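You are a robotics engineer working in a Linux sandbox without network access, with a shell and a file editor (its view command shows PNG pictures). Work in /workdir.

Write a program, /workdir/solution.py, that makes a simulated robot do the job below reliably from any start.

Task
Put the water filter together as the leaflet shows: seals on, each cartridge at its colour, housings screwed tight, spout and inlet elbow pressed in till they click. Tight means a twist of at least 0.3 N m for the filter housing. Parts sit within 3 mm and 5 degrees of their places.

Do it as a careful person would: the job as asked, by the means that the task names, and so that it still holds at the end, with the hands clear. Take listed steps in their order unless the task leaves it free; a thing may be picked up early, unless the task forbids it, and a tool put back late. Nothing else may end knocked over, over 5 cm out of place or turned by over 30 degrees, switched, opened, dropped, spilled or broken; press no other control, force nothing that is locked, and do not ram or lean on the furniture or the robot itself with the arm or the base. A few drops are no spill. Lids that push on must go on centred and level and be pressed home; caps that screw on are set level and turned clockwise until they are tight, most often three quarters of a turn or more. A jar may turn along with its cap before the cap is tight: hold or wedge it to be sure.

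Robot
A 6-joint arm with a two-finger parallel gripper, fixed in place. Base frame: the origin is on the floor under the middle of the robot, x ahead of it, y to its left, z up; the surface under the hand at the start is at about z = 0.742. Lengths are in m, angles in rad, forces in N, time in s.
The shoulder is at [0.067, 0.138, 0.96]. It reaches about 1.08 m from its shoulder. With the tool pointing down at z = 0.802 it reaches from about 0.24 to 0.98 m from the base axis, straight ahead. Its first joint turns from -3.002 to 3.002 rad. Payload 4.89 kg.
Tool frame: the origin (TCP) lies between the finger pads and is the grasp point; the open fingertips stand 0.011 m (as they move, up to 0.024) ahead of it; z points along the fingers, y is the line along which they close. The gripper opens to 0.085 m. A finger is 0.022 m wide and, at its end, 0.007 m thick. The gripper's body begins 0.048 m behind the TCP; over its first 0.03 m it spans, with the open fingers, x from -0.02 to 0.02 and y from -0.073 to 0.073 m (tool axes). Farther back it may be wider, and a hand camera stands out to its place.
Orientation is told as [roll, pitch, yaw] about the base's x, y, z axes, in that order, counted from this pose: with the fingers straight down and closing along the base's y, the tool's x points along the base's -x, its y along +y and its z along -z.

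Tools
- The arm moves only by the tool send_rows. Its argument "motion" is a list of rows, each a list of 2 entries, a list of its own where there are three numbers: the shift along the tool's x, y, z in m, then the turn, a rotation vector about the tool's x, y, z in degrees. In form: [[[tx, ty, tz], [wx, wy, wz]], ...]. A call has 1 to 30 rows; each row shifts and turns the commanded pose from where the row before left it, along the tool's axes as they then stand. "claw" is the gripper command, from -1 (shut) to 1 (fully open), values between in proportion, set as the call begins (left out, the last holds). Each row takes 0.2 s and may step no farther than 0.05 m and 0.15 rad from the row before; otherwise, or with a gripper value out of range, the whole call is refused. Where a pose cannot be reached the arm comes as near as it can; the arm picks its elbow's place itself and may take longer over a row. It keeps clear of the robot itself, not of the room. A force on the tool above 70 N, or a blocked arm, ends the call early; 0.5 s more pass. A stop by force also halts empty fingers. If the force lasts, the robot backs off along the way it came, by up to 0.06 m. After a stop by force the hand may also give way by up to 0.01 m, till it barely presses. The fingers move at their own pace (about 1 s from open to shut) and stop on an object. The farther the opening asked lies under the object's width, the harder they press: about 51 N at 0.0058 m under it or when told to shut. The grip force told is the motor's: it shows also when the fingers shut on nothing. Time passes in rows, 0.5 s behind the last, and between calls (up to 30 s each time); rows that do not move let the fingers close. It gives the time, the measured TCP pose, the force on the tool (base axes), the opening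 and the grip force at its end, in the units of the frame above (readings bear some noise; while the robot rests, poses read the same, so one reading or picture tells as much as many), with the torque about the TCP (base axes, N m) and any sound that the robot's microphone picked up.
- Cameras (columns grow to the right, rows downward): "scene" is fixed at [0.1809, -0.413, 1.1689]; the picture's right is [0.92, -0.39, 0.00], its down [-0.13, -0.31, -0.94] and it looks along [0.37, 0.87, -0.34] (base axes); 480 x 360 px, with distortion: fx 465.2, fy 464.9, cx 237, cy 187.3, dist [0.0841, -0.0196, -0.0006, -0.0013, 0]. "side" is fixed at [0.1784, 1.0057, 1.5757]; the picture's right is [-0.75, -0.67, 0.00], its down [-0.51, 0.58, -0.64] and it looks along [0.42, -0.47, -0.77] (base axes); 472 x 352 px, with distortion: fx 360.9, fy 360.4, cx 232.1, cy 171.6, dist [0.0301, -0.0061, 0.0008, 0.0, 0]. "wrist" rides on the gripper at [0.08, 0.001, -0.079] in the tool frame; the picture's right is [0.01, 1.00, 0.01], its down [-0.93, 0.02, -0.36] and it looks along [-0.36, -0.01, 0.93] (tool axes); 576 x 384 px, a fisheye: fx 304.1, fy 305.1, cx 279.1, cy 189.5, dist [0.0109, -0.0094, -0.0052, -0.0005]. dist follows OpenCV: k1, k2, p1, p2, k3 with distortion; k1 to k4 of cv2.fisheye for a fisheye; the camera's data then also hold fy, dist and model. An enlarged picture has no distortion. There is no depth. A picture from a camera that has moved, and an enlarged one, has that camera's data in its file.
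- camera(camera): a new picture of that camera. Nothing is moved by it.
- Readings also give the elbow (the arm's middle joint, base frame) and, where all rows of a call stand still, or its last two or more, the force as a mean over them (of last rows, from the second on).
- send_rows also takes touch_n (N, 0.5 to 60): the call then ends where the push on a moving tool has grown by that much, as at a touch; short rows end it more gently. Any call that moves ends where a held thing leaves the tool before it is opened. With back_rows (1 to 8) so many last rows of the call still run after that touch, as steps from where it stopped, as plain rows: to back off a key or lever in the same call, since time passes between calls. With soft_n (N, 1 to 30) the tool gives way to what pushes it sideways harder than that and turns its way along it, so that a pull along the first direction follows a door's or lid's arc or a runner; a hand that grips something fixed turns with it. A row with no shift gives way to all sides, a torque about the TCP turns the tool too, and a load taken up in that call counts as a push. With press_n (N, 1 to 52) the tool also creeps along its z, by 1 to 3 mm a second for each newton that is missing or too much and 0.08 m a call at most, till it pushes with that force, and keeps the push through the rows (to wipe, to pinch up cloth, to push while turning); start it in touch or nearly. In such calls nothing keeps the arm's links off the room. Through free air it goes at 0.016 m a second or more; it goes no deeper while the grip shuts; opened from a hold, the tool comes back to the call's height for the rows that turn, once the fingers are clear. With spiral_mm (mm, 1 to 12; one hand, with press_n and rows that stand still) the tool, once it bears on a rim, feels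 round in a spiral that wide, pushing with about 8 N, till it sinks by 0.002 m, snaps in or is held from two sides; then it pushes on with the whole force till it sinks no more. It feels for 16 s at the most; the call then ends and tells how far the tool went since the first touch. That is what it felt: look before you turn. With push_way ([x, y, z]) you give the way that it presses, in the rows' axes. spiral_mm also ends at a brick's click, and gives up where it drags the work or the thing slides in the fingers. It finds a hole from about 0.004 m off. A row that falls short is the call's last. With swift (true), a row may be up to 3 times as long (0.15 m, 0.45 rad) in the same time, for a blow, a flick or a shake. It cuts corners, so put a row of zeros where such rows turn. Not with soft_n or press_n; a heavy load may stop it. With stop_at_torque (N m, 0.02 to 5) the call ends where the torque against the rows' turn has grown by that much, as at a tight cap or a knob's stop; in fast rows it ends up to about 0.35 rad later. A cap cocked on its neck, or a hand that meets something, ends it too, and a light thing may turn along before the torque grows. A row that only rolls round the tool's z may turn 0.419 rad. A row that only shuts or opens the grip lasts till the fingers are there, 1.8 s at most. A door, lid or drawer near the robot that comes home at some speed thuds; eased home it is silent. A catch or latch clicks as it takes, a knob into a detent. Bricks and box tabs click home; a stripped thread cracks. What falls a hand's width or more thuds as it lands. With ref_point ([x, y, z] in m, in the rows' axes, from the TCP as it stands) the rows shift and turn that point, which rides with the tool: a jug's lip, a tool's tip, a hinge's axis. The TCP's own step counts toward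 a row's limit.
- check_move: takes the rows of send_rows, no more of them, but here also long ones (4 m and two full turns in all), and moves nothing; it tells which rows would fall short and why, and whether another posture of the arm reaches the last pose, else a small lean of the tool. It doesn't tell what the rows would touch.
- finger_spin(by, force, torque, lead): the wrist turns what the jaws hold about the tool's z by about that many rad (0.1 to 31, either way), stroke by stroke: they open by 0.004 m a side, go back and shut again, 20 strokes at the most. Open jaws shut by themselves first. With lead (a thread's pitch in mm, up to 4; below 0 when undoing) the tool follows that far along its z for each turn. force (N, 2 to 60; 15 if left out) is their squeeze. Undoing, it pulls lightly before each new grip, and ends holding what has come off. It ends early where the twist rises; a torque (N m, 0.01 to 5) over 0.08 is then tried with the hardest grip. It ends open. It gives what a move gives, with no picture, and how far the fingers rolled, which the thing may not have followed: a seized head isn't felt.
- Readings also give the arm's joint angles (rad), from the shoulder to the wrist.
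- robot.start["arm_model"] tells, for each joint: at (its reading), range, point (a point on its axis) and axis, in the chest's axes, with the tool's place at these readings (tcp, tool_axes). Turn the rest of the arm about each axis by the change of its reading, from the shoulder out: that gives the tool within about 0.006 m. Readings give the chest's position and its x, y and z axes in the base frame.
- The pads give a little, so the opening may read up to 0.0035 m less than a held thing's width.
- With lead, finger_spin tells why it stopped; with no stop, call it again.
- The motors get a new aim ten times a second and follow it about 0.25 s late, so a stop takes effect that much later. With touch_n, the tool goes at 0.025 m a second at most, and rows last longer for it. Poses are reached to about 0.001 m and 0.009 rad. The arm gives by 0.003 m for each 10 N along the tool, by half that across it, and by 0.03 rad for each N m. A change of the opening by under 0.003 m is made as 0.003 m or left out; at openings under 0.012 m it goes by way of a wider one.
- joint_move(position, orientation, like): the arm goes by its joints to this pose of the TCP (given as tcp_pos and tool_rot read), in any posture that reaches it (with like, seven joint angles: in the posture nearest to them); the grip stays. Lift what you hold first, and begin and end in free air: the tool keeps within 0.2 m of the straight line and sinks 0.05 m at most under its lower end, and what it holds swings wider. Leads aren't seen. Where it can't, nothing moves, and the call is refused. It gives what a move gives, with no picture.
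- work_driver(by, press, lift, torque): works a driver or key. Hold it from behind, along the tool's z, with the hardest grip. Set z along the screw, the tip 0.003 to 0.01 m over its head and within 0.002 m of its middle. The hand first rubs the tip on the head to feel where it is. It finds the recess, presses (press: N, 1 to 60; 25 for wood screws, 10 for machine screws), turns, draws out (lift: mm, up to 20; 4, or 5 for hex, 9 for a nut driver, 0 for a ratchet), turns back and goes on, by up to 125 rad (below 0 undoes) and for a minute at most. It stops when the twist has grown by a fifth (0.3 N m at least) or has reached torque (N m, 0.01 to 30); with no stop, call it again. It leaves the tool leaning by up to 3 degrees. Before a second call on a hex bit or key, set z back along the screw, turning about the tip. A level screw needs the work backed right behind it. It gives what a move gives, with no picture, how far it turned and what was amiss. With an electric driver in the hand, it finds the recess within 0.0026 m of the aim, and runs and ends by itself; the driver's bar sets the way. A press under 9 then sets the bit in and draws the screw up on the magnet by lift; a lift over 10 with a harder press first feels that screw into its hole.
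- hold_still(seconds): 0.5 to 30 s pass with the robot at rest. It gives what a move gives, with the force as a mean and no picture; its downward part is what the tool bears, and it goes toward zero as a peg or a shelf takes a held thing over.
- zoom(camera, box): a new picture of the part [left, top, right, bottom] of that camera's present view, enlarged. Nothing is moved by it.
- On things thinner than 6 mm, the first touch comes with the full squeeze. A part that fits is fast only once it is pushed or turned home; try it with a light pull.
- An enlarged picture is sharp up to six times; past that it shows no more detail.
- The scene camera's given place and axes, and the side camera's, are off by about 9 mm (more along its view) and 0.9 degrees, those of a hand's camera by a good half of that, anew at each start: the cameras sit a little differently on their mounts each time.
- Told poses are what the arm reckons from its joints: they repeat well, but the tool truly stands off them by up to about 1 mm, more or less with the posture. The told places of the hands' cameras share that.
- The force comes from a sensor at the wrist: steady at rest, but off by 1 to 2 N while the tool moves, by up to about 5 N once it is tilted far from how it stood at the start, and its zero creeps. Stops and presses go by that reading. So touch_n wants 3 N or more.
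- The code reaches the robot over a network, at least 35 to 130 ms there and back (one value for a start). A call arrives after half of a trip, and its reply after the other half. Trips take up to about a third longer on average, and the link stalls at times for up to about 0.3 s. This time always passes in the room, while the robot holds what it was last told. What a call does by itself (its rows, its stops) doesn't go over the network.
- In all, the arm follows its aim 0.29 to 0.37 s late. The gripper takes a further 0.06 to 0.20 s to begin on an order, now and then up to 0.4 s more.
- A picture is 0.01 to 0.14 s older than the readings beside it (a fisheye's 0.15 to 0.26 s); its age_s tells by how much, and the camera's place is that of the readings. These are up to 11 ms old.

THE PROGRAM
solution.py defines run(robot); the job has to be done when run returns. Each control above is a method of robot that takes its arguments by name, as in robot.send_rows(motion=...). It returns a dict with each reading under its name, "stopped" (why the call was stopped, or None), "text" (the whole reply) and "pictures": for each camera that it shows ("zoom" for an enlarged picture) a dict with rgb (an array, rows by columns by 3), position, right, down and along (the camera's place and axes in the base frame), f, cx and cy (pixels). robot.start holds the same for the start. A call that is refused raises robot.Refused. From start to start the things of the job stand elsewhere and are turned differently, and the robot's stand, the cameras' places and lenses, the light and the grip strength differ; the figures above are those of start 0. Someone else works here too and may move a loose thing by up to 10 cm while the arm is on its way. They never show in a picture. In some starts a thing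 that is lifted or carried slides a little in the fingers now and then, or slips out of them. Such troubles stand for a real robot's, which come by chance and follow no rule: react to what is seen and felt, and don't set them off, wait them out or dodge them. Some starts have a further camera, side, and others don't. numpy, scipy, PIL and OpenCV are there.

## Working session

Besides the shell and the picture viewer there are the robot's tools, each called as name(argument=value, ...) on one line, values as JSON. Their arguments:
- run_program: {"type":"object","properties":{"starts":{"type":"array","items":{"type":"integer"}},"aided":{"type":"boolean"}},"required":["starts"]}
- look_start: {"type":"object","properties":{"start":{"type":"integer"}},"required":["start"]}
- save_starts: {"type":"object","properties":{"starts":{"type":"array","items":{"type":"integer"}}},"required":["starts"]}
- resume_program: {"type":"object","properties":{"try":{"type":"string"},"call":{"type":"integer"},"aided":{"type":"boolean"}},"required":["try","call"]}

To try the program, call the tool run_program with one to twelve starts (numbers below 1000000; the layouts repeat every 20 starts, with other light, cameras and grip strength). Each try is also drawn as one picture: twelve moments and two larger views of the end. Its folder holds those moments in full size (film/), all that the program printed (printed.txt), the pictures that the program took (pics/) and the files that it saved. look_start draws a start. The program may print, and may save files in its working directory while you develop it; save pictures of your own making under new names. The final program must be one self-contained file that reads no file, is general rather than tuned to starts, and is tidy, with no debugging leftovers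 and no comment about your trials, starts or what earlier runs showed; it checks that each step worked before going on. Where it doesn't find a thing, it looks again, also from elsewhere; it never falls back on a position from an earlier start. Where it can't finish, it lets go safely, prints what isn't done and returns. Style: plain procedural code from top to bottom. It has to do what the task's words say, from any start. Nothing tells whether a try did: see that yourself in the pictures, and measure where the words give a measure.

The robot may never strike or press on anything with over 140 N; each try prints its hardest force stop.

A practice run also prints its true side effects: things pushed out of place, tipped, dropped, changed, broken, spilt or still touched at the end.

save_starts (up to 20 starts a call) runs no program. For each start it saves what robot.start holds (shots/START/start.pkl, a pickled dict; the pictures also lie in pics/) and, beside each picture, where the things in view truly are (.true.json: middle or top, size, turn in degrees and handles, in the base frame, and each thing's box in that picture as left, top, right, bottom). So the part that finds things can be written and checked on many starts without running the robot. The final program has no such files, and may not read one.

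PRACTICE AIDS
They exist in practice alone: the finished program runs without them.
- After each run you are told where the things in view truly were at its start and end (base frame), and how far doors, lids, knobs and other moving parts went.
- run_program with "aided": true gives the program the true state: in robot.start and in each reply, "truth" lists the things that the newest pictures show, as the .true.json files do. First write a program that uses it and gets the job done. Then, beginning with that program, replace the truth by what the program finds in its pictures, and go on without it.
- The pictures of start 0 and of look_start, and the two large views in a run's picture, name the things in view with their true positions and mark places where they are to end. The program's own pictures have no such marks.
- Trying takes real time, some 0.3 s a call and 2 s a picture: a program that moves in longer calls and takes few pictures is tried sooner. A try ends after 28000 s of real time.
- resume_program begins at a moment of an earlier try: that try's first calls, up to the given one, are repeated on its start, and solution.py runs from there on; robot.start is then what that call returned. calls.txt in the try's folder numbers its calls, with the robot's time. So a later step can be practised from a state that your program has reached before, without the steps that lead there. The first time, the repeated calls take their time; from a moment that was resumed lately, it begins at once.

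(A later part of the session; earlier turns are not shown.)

```bash
cd /workdir && dev/mk.sh && python dev/smoke.py 2>&1 | tail -5 | cut -c1-200; python dev/smoke.py names 2>&1 | tail -5; wc -l src/*.py; cat src/40_find.py
```

```text
The water filter is assembled.
763 calls
   196 src/10_head.py
   241 src/20_arm.py
   139 src/30_camera.py
   127 src/32_room.py
   187 src/34_fit.py
   292 src/36_search.py
   195 src/40_find.py
   171 src/50_grasp.py
   398 src/60_steps.py
    79 src/70_run.py
  2025 total
# ---------------------------------------------------------------- knowing where everything is

SIGHT = {"seal": 0.055, "cartridge": 0.08, "housing": 0.09, "elbow": 0.06, "spout": 0.11, "holder": 0.08, "base": 0.19}
ENOUGH = {"seal": 0.8, "white cartridge": 0.75, "blue cartridge": 0.7, "black cartridge": 0.62, "housing": 0.62,
          "elbow": 0.75, "spout": 0.6, "holder": 0.5, "base": 0.55}


def name_of(thing):
    return f"{thing.colour or ''} {thing.kind}".strip()


def believe(job, thing, guess):
    """Takes a guess for a thing's place; what is on the base goes along with it."""
    thing.pose, thing.support = guess.pose, guess.support
    if thing is job.base:
        for part in job.things:
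            if part.seat is not None:
                part.pose = None if thing.pose is None else thing.pose @ part.seat


def calibrate(job, guess, views, enough):
    """Fits the base, and by it the kit's size, the table's height and how the camera sits; tells whether it fits."""
    trials = []
    for change in [np.eye(4)] + look_alikes(job, "base"):
        trial, base = copy(job), posed(guess, guess.pose @ change)
        for reach in (10, 5, 1):
            base = fit(trial, base, views, reach=reach, calibrate=True)
        trials.append((base.support - 10 * norm(trial.bracket[:3, 3]), trial, base))
        if trials[-1][0] > 0.8:
            break
    _, trial, base = max(trials, key=lambda entry: entry[0])
    if base.support < enough or abs(trial.mm / MM - 1) > 0.15:
        return False
    job.mm, job.bracket, job.table = trial.mm, trial.bracket, base.pose[2, 3] - PLATE_HEIGHT * trial.mm
    believe(job, job.base, base)
    return True


def find_base(job):
    for reach in (0.5, 0.8):
        job.overview = tour(job, reach)
        tint = np.vstack([view.tint[::3, ::3].reshape(-1, 3) for view in job.overview])
        job.white = np.median(tint[tint[:, 2] > np.percentile(tint[:, 2], 97)], 0)
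        for guess, views in candidates(job, job.base, job.overview, 12)[:4]:
            if calibrate(job, guess, views, 0.62):
                return
    raise RuntimeError("the base is nowhere to be seen")


def study_base(job):
    """Finds the base, measures it from many sides and gives the colours of its labels, from IN to OUT."""
    for _ in range(3):
        find_base(job)
        map_leaflet(job, job.overview)
        views = []
        for i in range(8):
            point = on_part(job, job.base.pose, ((-80, 80)[i % 2], 0, 0))
            go_and_look(job, point, views, (0.22, 0.22, 0.36)[i % 3], spin=True)
            views.append(close_view(job, point, 0.11))
        if calibrate(job, job.base, views, 0.75):
            labels = np.array([lattice(LABEL[0] + [x + 3, 3, 0], LABEL[2] + [x - 3, -3, 0], 1.5) for x in NECK_X])
            seen = np.concatenate([sampled(view.tint, project(job, view, on_part(job, job.base.pose, labels)))
                                   for view in views], 1)
            tint = np.array([np.median(label[label.any(1)], 0) for label in seen]) - job.white
            return min(permutations(COLOURS), key=lambda colours: norm(tint - [PAINTS[c][0] for c in colours]))
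    raise RuntimeError("the base cannot be measured")


def guesses_in(job, thing, views, tries, centre=None, reach=np.inf):
    """Polished guesses of where the views show a thing, the likeliest first."""
    found = candidates(job, thing, views, tries, centre, reach)
    standing = []
    for foot in sockets(job, thing.kind):
        if centre is None or norm((foot - centre)[:2]) < reach:
            best = views_of(job, foot, views)
            poses = [shift(*foot) @ turn("z", angle * DEG) for angle in range(0, 360, 15)]
            standing += [(fit(job, posed(thing, pose), best, (1, 1, 1, 0.01, 0.01, 0.3), pose), best) for pose in poses]
    standing = sorted(standing, key=lambda entry: -entry[0].support)[:1]
    for guess, best in [entry for entry in standing if entry[0].support > ENOUGH[name_of(thing)] + 0.03] + found:
        if has_room(job, guess):
            guess = polished(job, guess, best)
            if has_room(job, guess):
                yield guess


def look_at(job, point, radius, count):
    """Close views of a point from several sides."""
    views = []
    for _ in range(count):
        go_and_look(job, point, views)
        views.append(close_view(job, point, radius))
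    return views


def measure(job, thing, leniency=0.0):
    """Looks closely where a thing is believed to be, and tells whether it is there."""
    for doubt in (0, 0, 0.04):
        middle, radius = middle_of(job, thing), SIGHT[thing.kind]
        try:
            views = look_at(job, middle, radius, 2 + (thing.kind in PORT_X))
        except RuntimeError:                # the camera cannot be brought there
            break
        best = polished(job, fit(job, thing, views), views)
        best.support *= can_rest(job, best)
        if best.support < ENOUGH[name_of(thing)] + 0.1:
            best = max([best, *islice(guesses_in(job, thing, views, 4, middle, 1.3 * radius), 2)],
                       key=lambda guess: guess.support)
        if best.support < ENOUGH[name_of(thing)] - 0.2:
            break
        believe(job, thing, best)
        if best.support > ENOUGH[name_of(thing)] - doubt - leniency and norm(middle_of(job, thing) - middle) < 0.4 * radius:
            return True
    return False


def search(job, thing, leniency=0.0):
    """Goes through the places where the overview may show a thing, and tells whether it is at one of them.

    A fitting is also looked for round the sockets, out of which it may have toppled.
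    """
    fallen = [posed(thing, shift(*foot) @ shift(*(-job.mm * MIDDLES[thing.kind]))) for foot in sockets(job, thing.kind)]
    for guess in chain(islice(guesses_in(job, thing, job.overview, 12), 4), fallen):
        believe(job, thing, guess)
        if measure(job, thing, leniency):
            return True
    believe(job, thing, posed(thing, None))
    return False


def locate(job, thing):
    """Measures where a thing is now, going over the table again if it is not where it was."""
    if thing.pose is not None and measure(job, thing):
        return
    believe(job, thing, posed(thing, None))
    for reach, leniency in ((0.5, 0), (0.8, 0.08)):
        job.overview = tour(job, reach)
        if search(job, thing, leniency):
            return
    raise RuntimeError(f"the {name_of(thing)} is nowhere to be seen")


def locate_base(job):
    """Measures the base again by its two ends, and looks for it if it is not about where it was."""
    if job.base.pose is not None:
        views = []
        for point in on_part(job, job.base.pose, [(-90, -35, 0), (90, -35, 0)]):
            go_and_look(job, point, views)
            views.append(close_view(job, point, 0.095))
        seen = fit(job, job.base, views, reach=8)
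        if seen.support > ENOUGH["base"]:
            believe(job, job.base, seen)
            return
    if job.load is None:
        locate(job, job.base)
    elif not measure(job, job.base):
        raise RuntimeError("the base is not where it was")


def survey(job):
    """Finds the loose things in the overview, makes sure of each from close by, and looks for those that are missing."""
    for _, alike in groupby(job.things[1:], name_of):
        alike = list(alike)
        guesses = guesses_in(job, new_thing(alike[0].kind, alike[0].colour), job.overview, 6 + 2 * len(alike))
        for thing, guess in zip(alike, guesses):
            believe(job, thing, guess)
    for thing in sorted(others(job, job.base), key=lambda thing: thing.support):
        if not measure(job, thing):
            thing.pose = None
    map_rack(job, job.overview)
    for thing in job.things[1:]:
        if thing.pose is None and not search(job, thing):
            with suppress(RuntimeError):
                locate(job, thing)


def check_neighbours(job, *ignored):
    """Takes a wide view, and looks for the loose things that it does not show where they were."""
    view = wide_view(job)
    for thing in others(job, job.base, *ignored):
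        points = on_part(job, thing.pose, SKINS[thing.kind][::10])
        in_sight = sampled(showing(job, view, thing), project(job, view, points)).mean() > 0.9
        if thing.seat is None and in_sight and fit(job, thing, [view], (2, 2, 1, 0.02, 0.02, 0.05)).support < 0.35:
            with suppress(RuntimeError):
                locate(job, thing)


def locate_near(job, place, ignored):
    """Measures the loose things round a place again, and looks for those that are missing."""
    for thing in job.things[1:]:
        near = thing.pose is None or norm((middle_of(job, thing) - place)[:2]) < 0.25
        if near and thing.seat is None and thing is not ignored:
            with suppress(RuntimeError):
                locate(job, thing)
```

run_program(starts=[281,283,286,296,297,298,299,289,293,295])

```text
start 281: the program ran to its end; ended at 1549 s after 916 calls; force stops 0; side effects: none; picture: runs/042_start281/film.png
truly, at the start (base frame, m): filter base middle [0.55, 0.134, 0.779], turned 115.0 degrees; housing seal middle [0.772, 0.199, 0.768], turned -80.0 degrees; white filter cartridge middle [0.386, 0.309, 0.799], turned -109.0 degrees; housing seal middle [0.785, 0.123, 0.768], turned -80.0 degrees; blue filter cartridge middle [0.672, 0.516, 0.799], turned -133.0 degrees; housing seal middle [0.798, 0.048, 0.768], turned -80.0 degrees; black filter cartridge middle [0.549, -0.085, 0.799], turned 100.0 degrees; filter housing middle [0.581, 0.401, 0.803], turned -78.0 degrees; filter housing middle [0.597, -0.222, 0.777], turned -55.0 degrees; filter housing middle [0.755, -0.179, 0.777], turned -10.0 degrees; filter spout middle [0.778, -0.073, 0.842], turned -83.0 degrees; inlet elbow middle [0.761, 0.297, 0.757],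 turned 29.0 degrees
truly, at the end (base frame, m): filter base middle [0.55, 0.135, 0.779], turned 114.0 degrees; housing seal middle [0.586, 0.053, 0.788], turned -90.0 degrees; white filter cartridge middle [0.587, 0.054, 0.836], turned -110.0 degrees; housing seal middle [0.551, 0.135, 0.788], turned -95.0 degrees; blue filter cartridge middle [0.55, 0.134, 0.836], turned -129.0 degrees; housing seal middle [0.514, 0.215, 0.788], turned -63.0 degrees; black filter cartridge middle [0.513, 0.215, 0.836], turned 100.0 degrees; filter housing middle [0.513, 0.215, 0.846], turned 53.0 degrees; filter housing middle [0.55, 0.135, 0.846], turned 168.0 degrees; filter housing middle [0.586, 0.054, 0.846], turned 154.0 degrees; filter spout middle [0.506, 0.287, 0.865], turned 116.0 degrees; inlet elbow middle [0.618, -0.016, 0.814], turned 114.0 degrees; elbow holder middle [0.84, 0.33, 0.765], turned -98.0 degrees; seal holder middle [0.787, 0.12, 0.757], turned -80.0 degrees
The water filter is assembled.
t 1549 real 4009 cpu 217 mishaps at []

start 283: the program ran to its end; ended at 1715 s after 1043 calls; force stops 0; side effects: none; picture: runs/042_start283/film.png
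truly, at the start (base frame, m): filter base middle [0.445, 0.133, 0.76], turned -17.0 degrees; housing seal middle [0.672, 0.323, 0.75], turned -77.0 degrees; white filter cartridge middle [0.488, 0.433, 0.779], turned 93.0 degrees; housing seal middle [0.69, 0.25, 0.75], turned -77.0 degrees; blue filter cartridge middle [0.506, 0.354, 0.779], turned -149.0 degrees; housing seal middle [0.707, 0.177, 0.75], turned -77.0 degrees; black filter cartridge middle [0.389, 0.526, 0.779], turned 73.0 degrees; filter housing middle [0.651, 0.456, 0.759], turned 90.0 degrees; filter housing middle [0.535, -0.033, 0.759], turned -51.0 degrees; filter housing middle [0.663, -0.021, 0.759], turned -163.0 degrees; filter spout middle [0.767, 0.088, 0.748], turned -78.0 degrees; inlet elbow middle [0.669, -0.222, 0.74], turned 75.0 degrees; elbow holder middle [0.673, -0.15, 0.748], turned -59.0 degrees
truly, at the end (base frame, m): filter base middle [0.445, 0.132, 0.76], turned -17.0 degrees; housing seal middle [0.366, 0.158, 0.769], turned -80.0 degrees; white filter cartridge middle [0.365, 0.157, 0.814], turned 89.0 degrees; housing seal middle [0.446, 0.132, 0.769], turned -77.0 degrees; blue filter cartridge middle [0.445, 0.132, 0.814], turned -152.0 degrees; housing seal middle [0.525, 0.108, 0.769], turned -76.0 degrees; black filter cartridge middle [0.524, 0.107, 0.814], turned 70.0 degrees; filter housing middle [0.445, 0.132, 0.823], turned -140.0 degrees; filter housing middle [0.366, 0.157, 0.823], turned -126.0 degrees; filter housing middle [0.524, 0.108, 0.823], turned -11.0 degrees; filter spout middle [0.577, 0.067, 0.841], turned -18.0 degrees; inlet elbow middle [0.297, 0.179, 0.794], turned -18.0 degrees; elbow holder middle [0.673, -0.15, 0.748], turned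 -59.0 degrees; spout holder middle [0.749, 0.068, 0.748], turned -77.0 degrees; seal holder middle [0.69, 0.25, 0.74], turned -76.0 degrees; leaflet middle [0.908, 0.28, 0.856], turned -80.0 degrees
Mishap with the black cartridge: stopped in row 9: the held thing left the tool
Mishap with the housing: the housing is not where it was
The water filter is assembled.
t 1715 real 2977 cpu 214 mishaps at [462, 684]

start 286: the program ran to its end; ended at 1554 s after 986 calls; force stops 0; side effects: none; picture: runs/042_start286/film.png
truly, at the start (base frame, m): filter base middle [0.458, 0.162, 0.759], turned 178.0 degrees; housing seal middle [0.707, 0.331, 0.751], turned -83.0 degrees; white filter cartridge middle [0.404, 0.502, 0.777], turned -117.0 degrees; housing seal middle [0.717, 0.256, 0.751], turned -83.0 degrees; blue filter cartridge middle [0.339, 0.46, 0.777], turned 98.0 degrees; housing seal middle [0.726, 0.18, 0.751], turned -83.0 degrees; black filter cartridge middle [0.544, 0.473, 0.777], turned -57.0 degrees; filter housing middle [0.478, -0.012, 0.757], turned -41.0 degrees; filter housing middle [0.686, -0.113, 0.757], turned 129.0 degrees; filter housing middle [0.609, 0.053, 0.757], turned -174.0 degrees; filter spout middle [0.758, 0.059, 0.747], turned 48.0 degrees; inlet elbow middle [0.676, 0.449, 0.753], turned -110.0 degrees; seal holder middle [0.717, 0.256, 0.74], turned -83.0 degrees; spout holder middle [0.774, 0.043, 0.747], turned -64.0 degrees; elbow holder middle [0.688, 0.459, 0.747], turned -112.0 degrees; leaflet middle [0.919, 0.261, 0.873], turned -80.0 degrees
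truly, at the end (base frame, m): filter base middle [0.458, 0.161, 0.759], turned 175.0 degrees; housing seal middle [0.458, 0.161, 0.768], turned -74.0 degrees; white filter cartridge middle [0.538, 0.153, 0.811], turned -118.0 degrees; housing seal middle [0.538, 0.154, 0.768], turned -92.0 degrees; blue filter cartridge middle [0.458, 0.161, 0.811], turned 98.0 degrees; housing seal middle [0.379, 0.168, 0.768], turned -96.0 degrees; black filter cartridge middle [0.379, 0.168, 0.811], turned -63.0 degrees; filter housing middle [0.378, 0.168, 0.82], turned -62.0 degrees; filter housing middle [0.538, 0.153, 0.82], turned -135.0 degrees; filter housing middle [0.458, 0.161, 0.82], turned 14.0 degrees; filter spout middle [0.319, 0.195, 0.837], turned 173.0 degrees; inlet elbow middle [0.607, 0.147, 0.791], turned 175.0 degrees; elbow holder middle [0.688, 0.459, 0.747], turned -112.0 degrees
Mishap with the housing: the housing is not where it was
The water filter is assembled.
t 1554 real 3075 cpu 231 mishaps at [495]

start 296: the program ran to its end; ended at 1553 s after 998 calls; force stops 0; side effects: none; picture: runs/042_start296/film.png
truly, at the start (base frame, m): filter base middle [0.586, 0.013, 0.77], turned 116.0 degrees; housing seal middle [0.883, 0.035, 0.758], turned -103.0 degrees; white filter cartridge middle [0.801, 0.155, 0.79], turned -121.0 degrees; housing seal middle [0.866, -0.044, 0.758], turned -103.0 degrees; blue filter cartridge middle [0.893, 0.318, 0.79], turned -141.0 degrees; housing seal middle [0.849, -0.122, 0.758], turned -103.0 degrees; black filter cartridge middle [0.793, 0.286, 0.79], turned -146.0 degrees; filter housing middle [0.576, -0.239, 0.768], turned -95.0 degrees; filter housing middle [0.489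, -0.297, 0.768], turned 123.0 degrees; filter housing middle [0.666, -0.354, 0.768], turned -159.0 degrees; filter spout middle [0.849, -0.232, 0.758], turned 160.0 degrees; inlet elbow middle [0.972, 0.132, 0.763], turned -162.0 degrees; seal holder middle [0.866, -0.044, 0.748], turned -103.0 degrees; elbow holder middle [0.931, 0.146, 0.756], turned -86.0 degrees
truly, at the end (base frame, m): filter base middle [0.584, 0.014, 0.77], turned 115.0 degrees; housing seal middle [0.622, -0.066, 0.779], turned -114.0 degrees; white filter cartridge middle [0.623, -0.067, 0.827], turned -117.0 degrees; housing seal middle [0.585, 0.014, 0.779], turned -75.0 degrees; blue filter cartridge middle [0.585, 0.013, 0.827], turned -137.0 degrees; housing seal middle [0.547, 0.093, 0.779], turned -82.0 degrees; black filter cartridge middle [0.546, 0.093, 0.827], turned -147.0 degrees; filter housing middle [0.584, 0.014, 0.837], turned 149.0 degrees; filter housing middle [0.546, 0.093, 0.837], turned 19.0 degrees; filter housing middle [0.622, -0.066, 0.837], turned 5.0 degrees; filter spout middle [0.539, 0.165, 0.856], turned 116.0 degrees; inlet elbow middle [0.655, -0.135, 0.805], turned 116.0 degrees; elbow holder middle [0.93, 0.147, 0.756], turned -86.0 degrees
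Mishap with the elbow: the fingers stopped short of their hold
The water filter is assembled.
t 1553 real 2987 cpu 215 mishaps at [804]

start 297: the program ran to its end; ended at 1709 s after 1098 calls; force stops 0; side effects: none; picture: runs/042_start297/film.png
truly, at the start (base frame, m): filter base middle [0.47, 0.165, 0.77], turned -35.0 degrees; housing seal middle [0.745, 0.123, 0.761], turned -95.0 degrees; white filter cartridge middle [0.692, 0.346, 0.788], turned 104.0 degrees; housing seal middle [0.739, 0.05, 0.761], turned -95.0 degrees; blue filter cartridge middle [0.556, 0.419, 0.788], turned -22.0 degrees; housing seal middle [0.734, -0.024, 0.761], turned -95.0 degrees; black filter cartridge middle [0.638, 0.424, 0.788], turned 135.0 degrees; filter housing middle [0.376, -0.111, 0.768], turned 43.0 degrees; filter housing middle [0.514, -0.186, 0.792], turned -68.0 degrees; filter housing middle [0.672, -0.214, 0.768], turned -26.0 degrees; filter spout middle [0.758, -0.123, 0.757], turned -87.0 degrees; inlet elbow middle [0.787, 0.265, 0.763], turned 87.0 degrees
truly, at the end (base frame, m): filter base middle [0.471, 0.166, 0.77], turned -35.0 degrees; housing seal middle [0.404, 0.211, 0.779], turned -92.0 degrees; white filter cartridge middle [0.404, 0.212, 0.823], turned 105.0 degrees; housing seal middle [0.47, 0.166, 0.779], turned -70.0 degrees; blue filter cartridge middle [0.471, 0.166, 0.823], turned -17.0 degrees; housing seal middle [0.537, 0.119, 0.779], turned -97.0 degrees; black filter cartridge middle [0.538, 0.119, 0.823], turned 131.0 degrees; filter housing middle [0.404, 0.212, 0.832], turned 156.0 degrees; filter housing middle [0.538, 0.119, 0.832], turned -4.0 degrees; filter housing middle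 [0.471, 0.166, 0.832], turned 115.0 degrees; filter spout middle [0.576, 0.065, 0.849], turned -36.0 degrees; inlet elbow middle [0.346, 0.252, 0.803], turned -35.0 degrees; spout holder middle [0.728, -0.128, 0.757], turned -100.0 degrees; seal holder middle [0.739, 0.05, 0.75], turned -95.0 degrees; elbow holder middle [0.78, 0.251, 0.757], turned -88.0 degrees; leaflet middle [0.966, 0.095, 0.867], turned -91.0 degrees
Mishap with the seal: stopped in row 8: the held thing left the tool
Mishap with the housing: the housing is not where it was
The water filter is assembled.
t 1709 real 3074 cpu 260 mishaps at [272, 658]

start 298: the program ran to its end; ended at 1652 s after 1010 calls; force stops 0; side effects: none; picture: runs/042_start298/film.png
truly, at the start (base frame, m): filter base middle [0.584, 0.025, 0.78], turned -175.0 degrees; housing seal middle [0.838, -0.081, 0.768], turned -97.0 degrees; white filter cartridge middle [0.646, 0.332, 0.8], turned -173.0 degrees; housing seal middle [0.829, -0.161, 0.768], turned -97.0 degrees; blue filter cartridge middle [0.732, 0.171, 0.8], turned 56.0 degrees; housing seal middle [0.82, -0.241, 0.768], turned -97.0 degrees; black filter cartridge middle [0.812, 0.18, 0.8], turned 148.0 degrees; filter housing middle [0.617, -0.142, 0.778], turned -47.0 degrees; filter housing middle [0.489, -0.379, 0.805], turned -118.0 degrees; filter housing middle [0.592, -0.318, 0.778], turned -124.0 degrees; filter spout middle [0.905, -0.296, 0.758], turned -89.0 degrees; inlet elbow middle [0.849, 0.087, 0.773], turned 104.0 degrees
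truly, at the end (base frame, m): filter base middle [0.583, 0.028, 0.78], turned -177.0 degrees; housing seal middle [0.584, 0.027, 0.79], turned -110.0 degrees; white filter cartridge middle [0.674, 0.033, 0.839], turned -179.0 degrees; housing seal middle [0.493, 0.022, 0.79], turned -109.0 degrees; blue filter cartridge middle [0.584, 0.027, 0.839], turned 53.0 degrees; housing seal middle [0.674, 0.031, 0.79], turned -148.0 degrees; black filter cartridge middle [0.493, 0.022, 0.839], turned 147.0 degrees; filter housing middle [0.674, 0.033, 0.849], turned 87.0 degrees; filter housing middle [0.492, 0.022, 0.849], turned -173.0 degrees; filter housing middle [0.583, 0.028, 0.849], turned -158.0 degrees; filter spout middle [0.422, 0.043, 0.869], turned -177.0 degrees; inlet elbow middle [0.752, 0.037, 0.817], turned -176.0 degrees
The water filter is assembled.
t 1652 real 3622 cpu 299 mishaps at []

start 299: the program ran to its end; ended at 1692 s after 994 calls; force stops 0; side effects: none; picture: runs/042_start299/film.png
truly, at the start (base frame, m): filter base middle [0.558, 0.055, 0.759], turned -167.0 degrees; housing seal middle [0.861, 0.041, 0.748], turned -112.0 degrees; white filter cartridge middle [0.824, 0.274, 0.777], turned -52.0 degrees; housing seal middle [0.835, -0.024, 0.748], turned -112.0 degrees; blue filter cartridge middle [0.806, 0.377, 0.777], turned 55.0 degrees; housing seal middle [0.809, -0.089, 0.748], turned -112.0 degrees; black filter cartridge middle [0.595, 0.199, 0.777], turned 49.0 degrees; filter housing middle [0.582, -0.128, 0.782], turned -153.0 degrees; filter housing middle [0.526, -0.257, 0.757], turned -144.0 degrees; filter housing middle [0.771, -0.327, 0.757], turned 140.0 degrees; filter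 spout middle [0.86, -0.234, 0.747], turned 0.0 degrees; inlet elbow middle [0.874, 0.153, 0.739], turned -13.0 degrees; seal holder middle [0.835, -0.024, 0.738], turned -112.0 degrees; elbow holder middle [0.809, 0.175, 0.746], turned -90.0 degrees
truly, at the end (base frame, m): filter base middle [0.557, 0.056, 0.759], turned -168.0 degrees; housing seal middle [0.477, 0.039, 0.768], turned -77.0 degrees; white filter cartridge middle [0.638, 0.073, 0.812], turned -58.0 degrees; housing seal middle [0.557, 0.055, 0.768], turned -115.0 degrees; blue filter cartridge middle [0.557, 0.056, 0.813], turned 57.0 degrees; housing seal middle [0.639, 0.073, 0.768], turned -111.0 degrees; black filter cartridge middle [0.477, 0.039, 0.813], turned 51.0 degrees; filter housing middle [0.476, 0.039, 0.821], turned -103.0 degrees; filter housing middle [0.638, 0.073, 0.821], turned -32.0 degrees; filter housing middle [0.557, 0.056, 0.821], turned -161.0 degrees; filter spout middle [0.409, 0.048, 0.839], turned -167.0 degrees; inlet elbow middle [0.708, 0.088, 0.792], turned -167.0 degrees
Mishap with the spout: the fingers stopped short of their hold
The water filter is assembled.
t 1691 real 3420 cpu 269 mishaps at [862]

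start 289: the program ran to its end; ended at 1595 s after 997 calls; force stops 0; side effects: none; picture: runs/042_start289/film.png
truly, at the start (base frame, m): filter base middle [0.551, -0.282, 0.772], turned -12.0 degrees; housing seal middle [0.754, -0.474, 0.759], turned -139.0 degrees; white filter cartridge middle [0.904, -0.18, 0.792], turned 97.0 degrees; housing seal middle [0.699, -0.522, 0.759], turned -139.0 degrees; blue filter cartridge middle [0.924, -0.379, 0.792], turned 80.0 degrees; housing seal middle [0.643, -0.569, 0.758], turned -139.0 degrees; black filter cartridge middle [0.793, -0.13, 0.792], turned 57.0 degrees; filter housing middle [0.34, -0.396, 0.77], turned 123.0 degrees; filter housing middle [0.223, -0.566, 0.77], turned 101.0 degrees; filter housing middle [0.386, -0.649, 0.77], turned -63.0 degrees; filter spout middle [0.575, -0.601, 0.765], turned 107.0 degrees; inlet elbow middle [0.912, -0.449, 0.765], turned -1.0 degrees; spout holder middle [0.54, -0.605, 0.758], turned -149.0 degrees
truly, at the end (base frame, m): filter base middle [0.553, -0.282, 0.772], turned -12.0 degrees; housing seal middle [0.552, -0.282, 0.782], turned -143.0 degrees; white filter cartridge middle [0.465, -0.263, 0.83], turned 97.0 degrees; housing seal middle [0.464, -0.264, 0.782], turned -140.0 degrees; blue filter cartridge middle [0.552, -0.282, 0.831], turned 83.0 degrees; housing seal middle [0.641, -0.302, 0.782], turned -136.0 degrees; black filter cartridge middle [0.641, -0.301, 0.83], turned 61.0 degrees; filter housing middle [0.464, -0.263, 0.84], turned -15.0 degrees; filter housing middle [0.641, -0.301, 0.84], turned -63.0 degrees; filter housing middle [0.553, -0.282, 0.84], turned 135.0 degrees; filter spout middle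 [0.703, -0.339, 0.86], turned -12.0 degrees; inlet elbow middle [0.388, -0.247, 0.808], turned -12.0 degrees; seal holder middle [0.698, -0.522, 0.749], turned -139.0 degrees; spout holder middle [0.54, -0.605, 0.758], turned -149.0 degrees; leaflet middle [0.772, -0.721, 0.875], turned -149.0 degrees; elbow holder middle [0.881, -0.45, 0.758], turned -102.0 degrees
The water filter is assembled.
t 1594 real 3453 cpu 239 mishaps at []

start 293: the program ran to its end; ended at 1625 s after 1069 calls; force stops 0; side effects: none; picture: runs/042_start293/film.png
truly, at the start (base frame, m): filter base middle [0.518, 0.498, 0.775], turned 172.0 degrees; housing seal middle [0.795, 0.462, 0.763], turned -104.0 degrees; white filter cartridge middle [0.603, 0.606, 0.794], turned 54.0 degrees; housing seal middle [0.777, 0.389, 0.763], turned -104.0 degrees; blue filter cartridge middle [0.623, 0.68, 0.794], turned -21.0 degrees; housing seal middle [0.759, 0.316, 0.763], turned -104.0 degrees; black filter cartridge middle [0.464, 0.709, 0.794], turned 161.0 degrees; filter housing middle [0.448, 0.214, 0.773], turned 48.0 degrees; filter housing middle [0.49, 0.064, 0.773], turned 22.0 degrees; filter housing middle [0.619, 0.176, 0.773], turned 38.0 degrees; filter spout middle [0.807, 0.19, 0.754], turned 125.0 degrees; inlet elbow middle [0.713, 0.593, 0.754], turned -82.0 degrees
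truly, at the end (base frame, m): filter base middle [0.518, 0.498, 0.775], turned 172.0 degrees; housing seal middle [0.433, 0.509, 0.784], turned -163.0 degrees; white filter cartridge middle [0.603, 0.487, 0.83], turned 49.0 degrees; housing seal middle [0.518, 0.498, 0.784], turned -87.0 degrees; blue filter cartridge middle [0.518, 0.498, 0.83], turned -26.0 degrees; housing seal middle [0.603, 0.486, 0.784], turned -91.0 degrees; black filter cartridge middle [0.433, 0.51, 0.83], turned 167.0 degrees; filter housing middle [0.602, 0.486, 0.84], turned 25.0 degrees; filter housing middle [0.518, 0.498, 0.84], turned 16.0 degrees; filter housing middle [0.433, 0.51, 0.84], turned 34.0 degrees; filter spout middle [0.37, 0.542, 0.858], turned 174.0 degrees; inlet elbow middle [0.676, 0.476, 0.809], turned 172.0 degrees
Mishap with the seal: stopped in row 10: the held thing left the tool
The water filter is assembled.
t 1625 real 3400 cpu 193 mishaps at [327]

start 295: the program ran to its end; ended at 1529 s after 943 calls; force stops 0; side effects: none; picture: runs/042_start295/film.png
truly, at the start (base frame, m): filter base middle [0.576, 0.11, 0.77], turned 162.0 degrees; housing seal middle [0.852, 0.097, 0.76], turned -101.0 degrees; white filter cartridge middle [0.618, 0.31, 0.789], turned 16.0 degrees; housing seal middle [0.837, 0.023, 0.76], turned -101.0 degrees; blue filter cartridge middle [0.839, 0.282, 0.789], turned -117.0 degrees; housing seal middle [0.822, -0.052, 0.76], turned -101.0 degrees; black filter cartridge middle [0.744, 0.279, 0.789], turned 125.0 degrees; filter housing middle [0.477, -0.193, 0.768], turned -95.0 degrees; filter housing middle [0.533, -0.346, 0.768], turned -15.0 degrees; filter housing middle [0.692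, -0.247, 0.768], turned 113.0 degrees; filter spout middle [0.786, -0.214, 0.758], turned 173.0 degrees; inlet elbow middle [0.972, 0.173, 0.763], turned -157.0 degrees
truly, at the end (base frame, m): filter base middle [0.574, 0.111, 0.77], turned 162.0 degrees; housing seal middle [0.492, 0.137, 0.779], turned -110.0 degrees; white filter cartridge middle [0.656, 0.084, 0.826], turned 21.0 degrees; housing seal middle [0.574, 0.11, 0.779], turned -75.0 degrees; blue filter cartridge middle [0.574, 0.111, 0.826], turned -118.0 degrees; housing seal middle [0.656, 0.083, 0.779], turned -78.0 degrees; black filter cartridge middle [0.493, 0.138, 0.826], turned 129.0 degrees; filter housing middle [0.655, 0.084, 0.835], turned -147.0 degrees; filter housing middle [0.492, 0.138, 0.835], turned -110.0 degrees; filter housing middle [0.574, 0.111, 0.835], turned -27.0 degrees; filter spout middle [0.438, 0.181, 0.854], turned 160.0 degrees; inlet elbow middle [0.726, 0.06, 0.805], turned 163.0 degrees
The water filter is assembled.
t 1529 real 3101 cpu 209 mishaps at []
```

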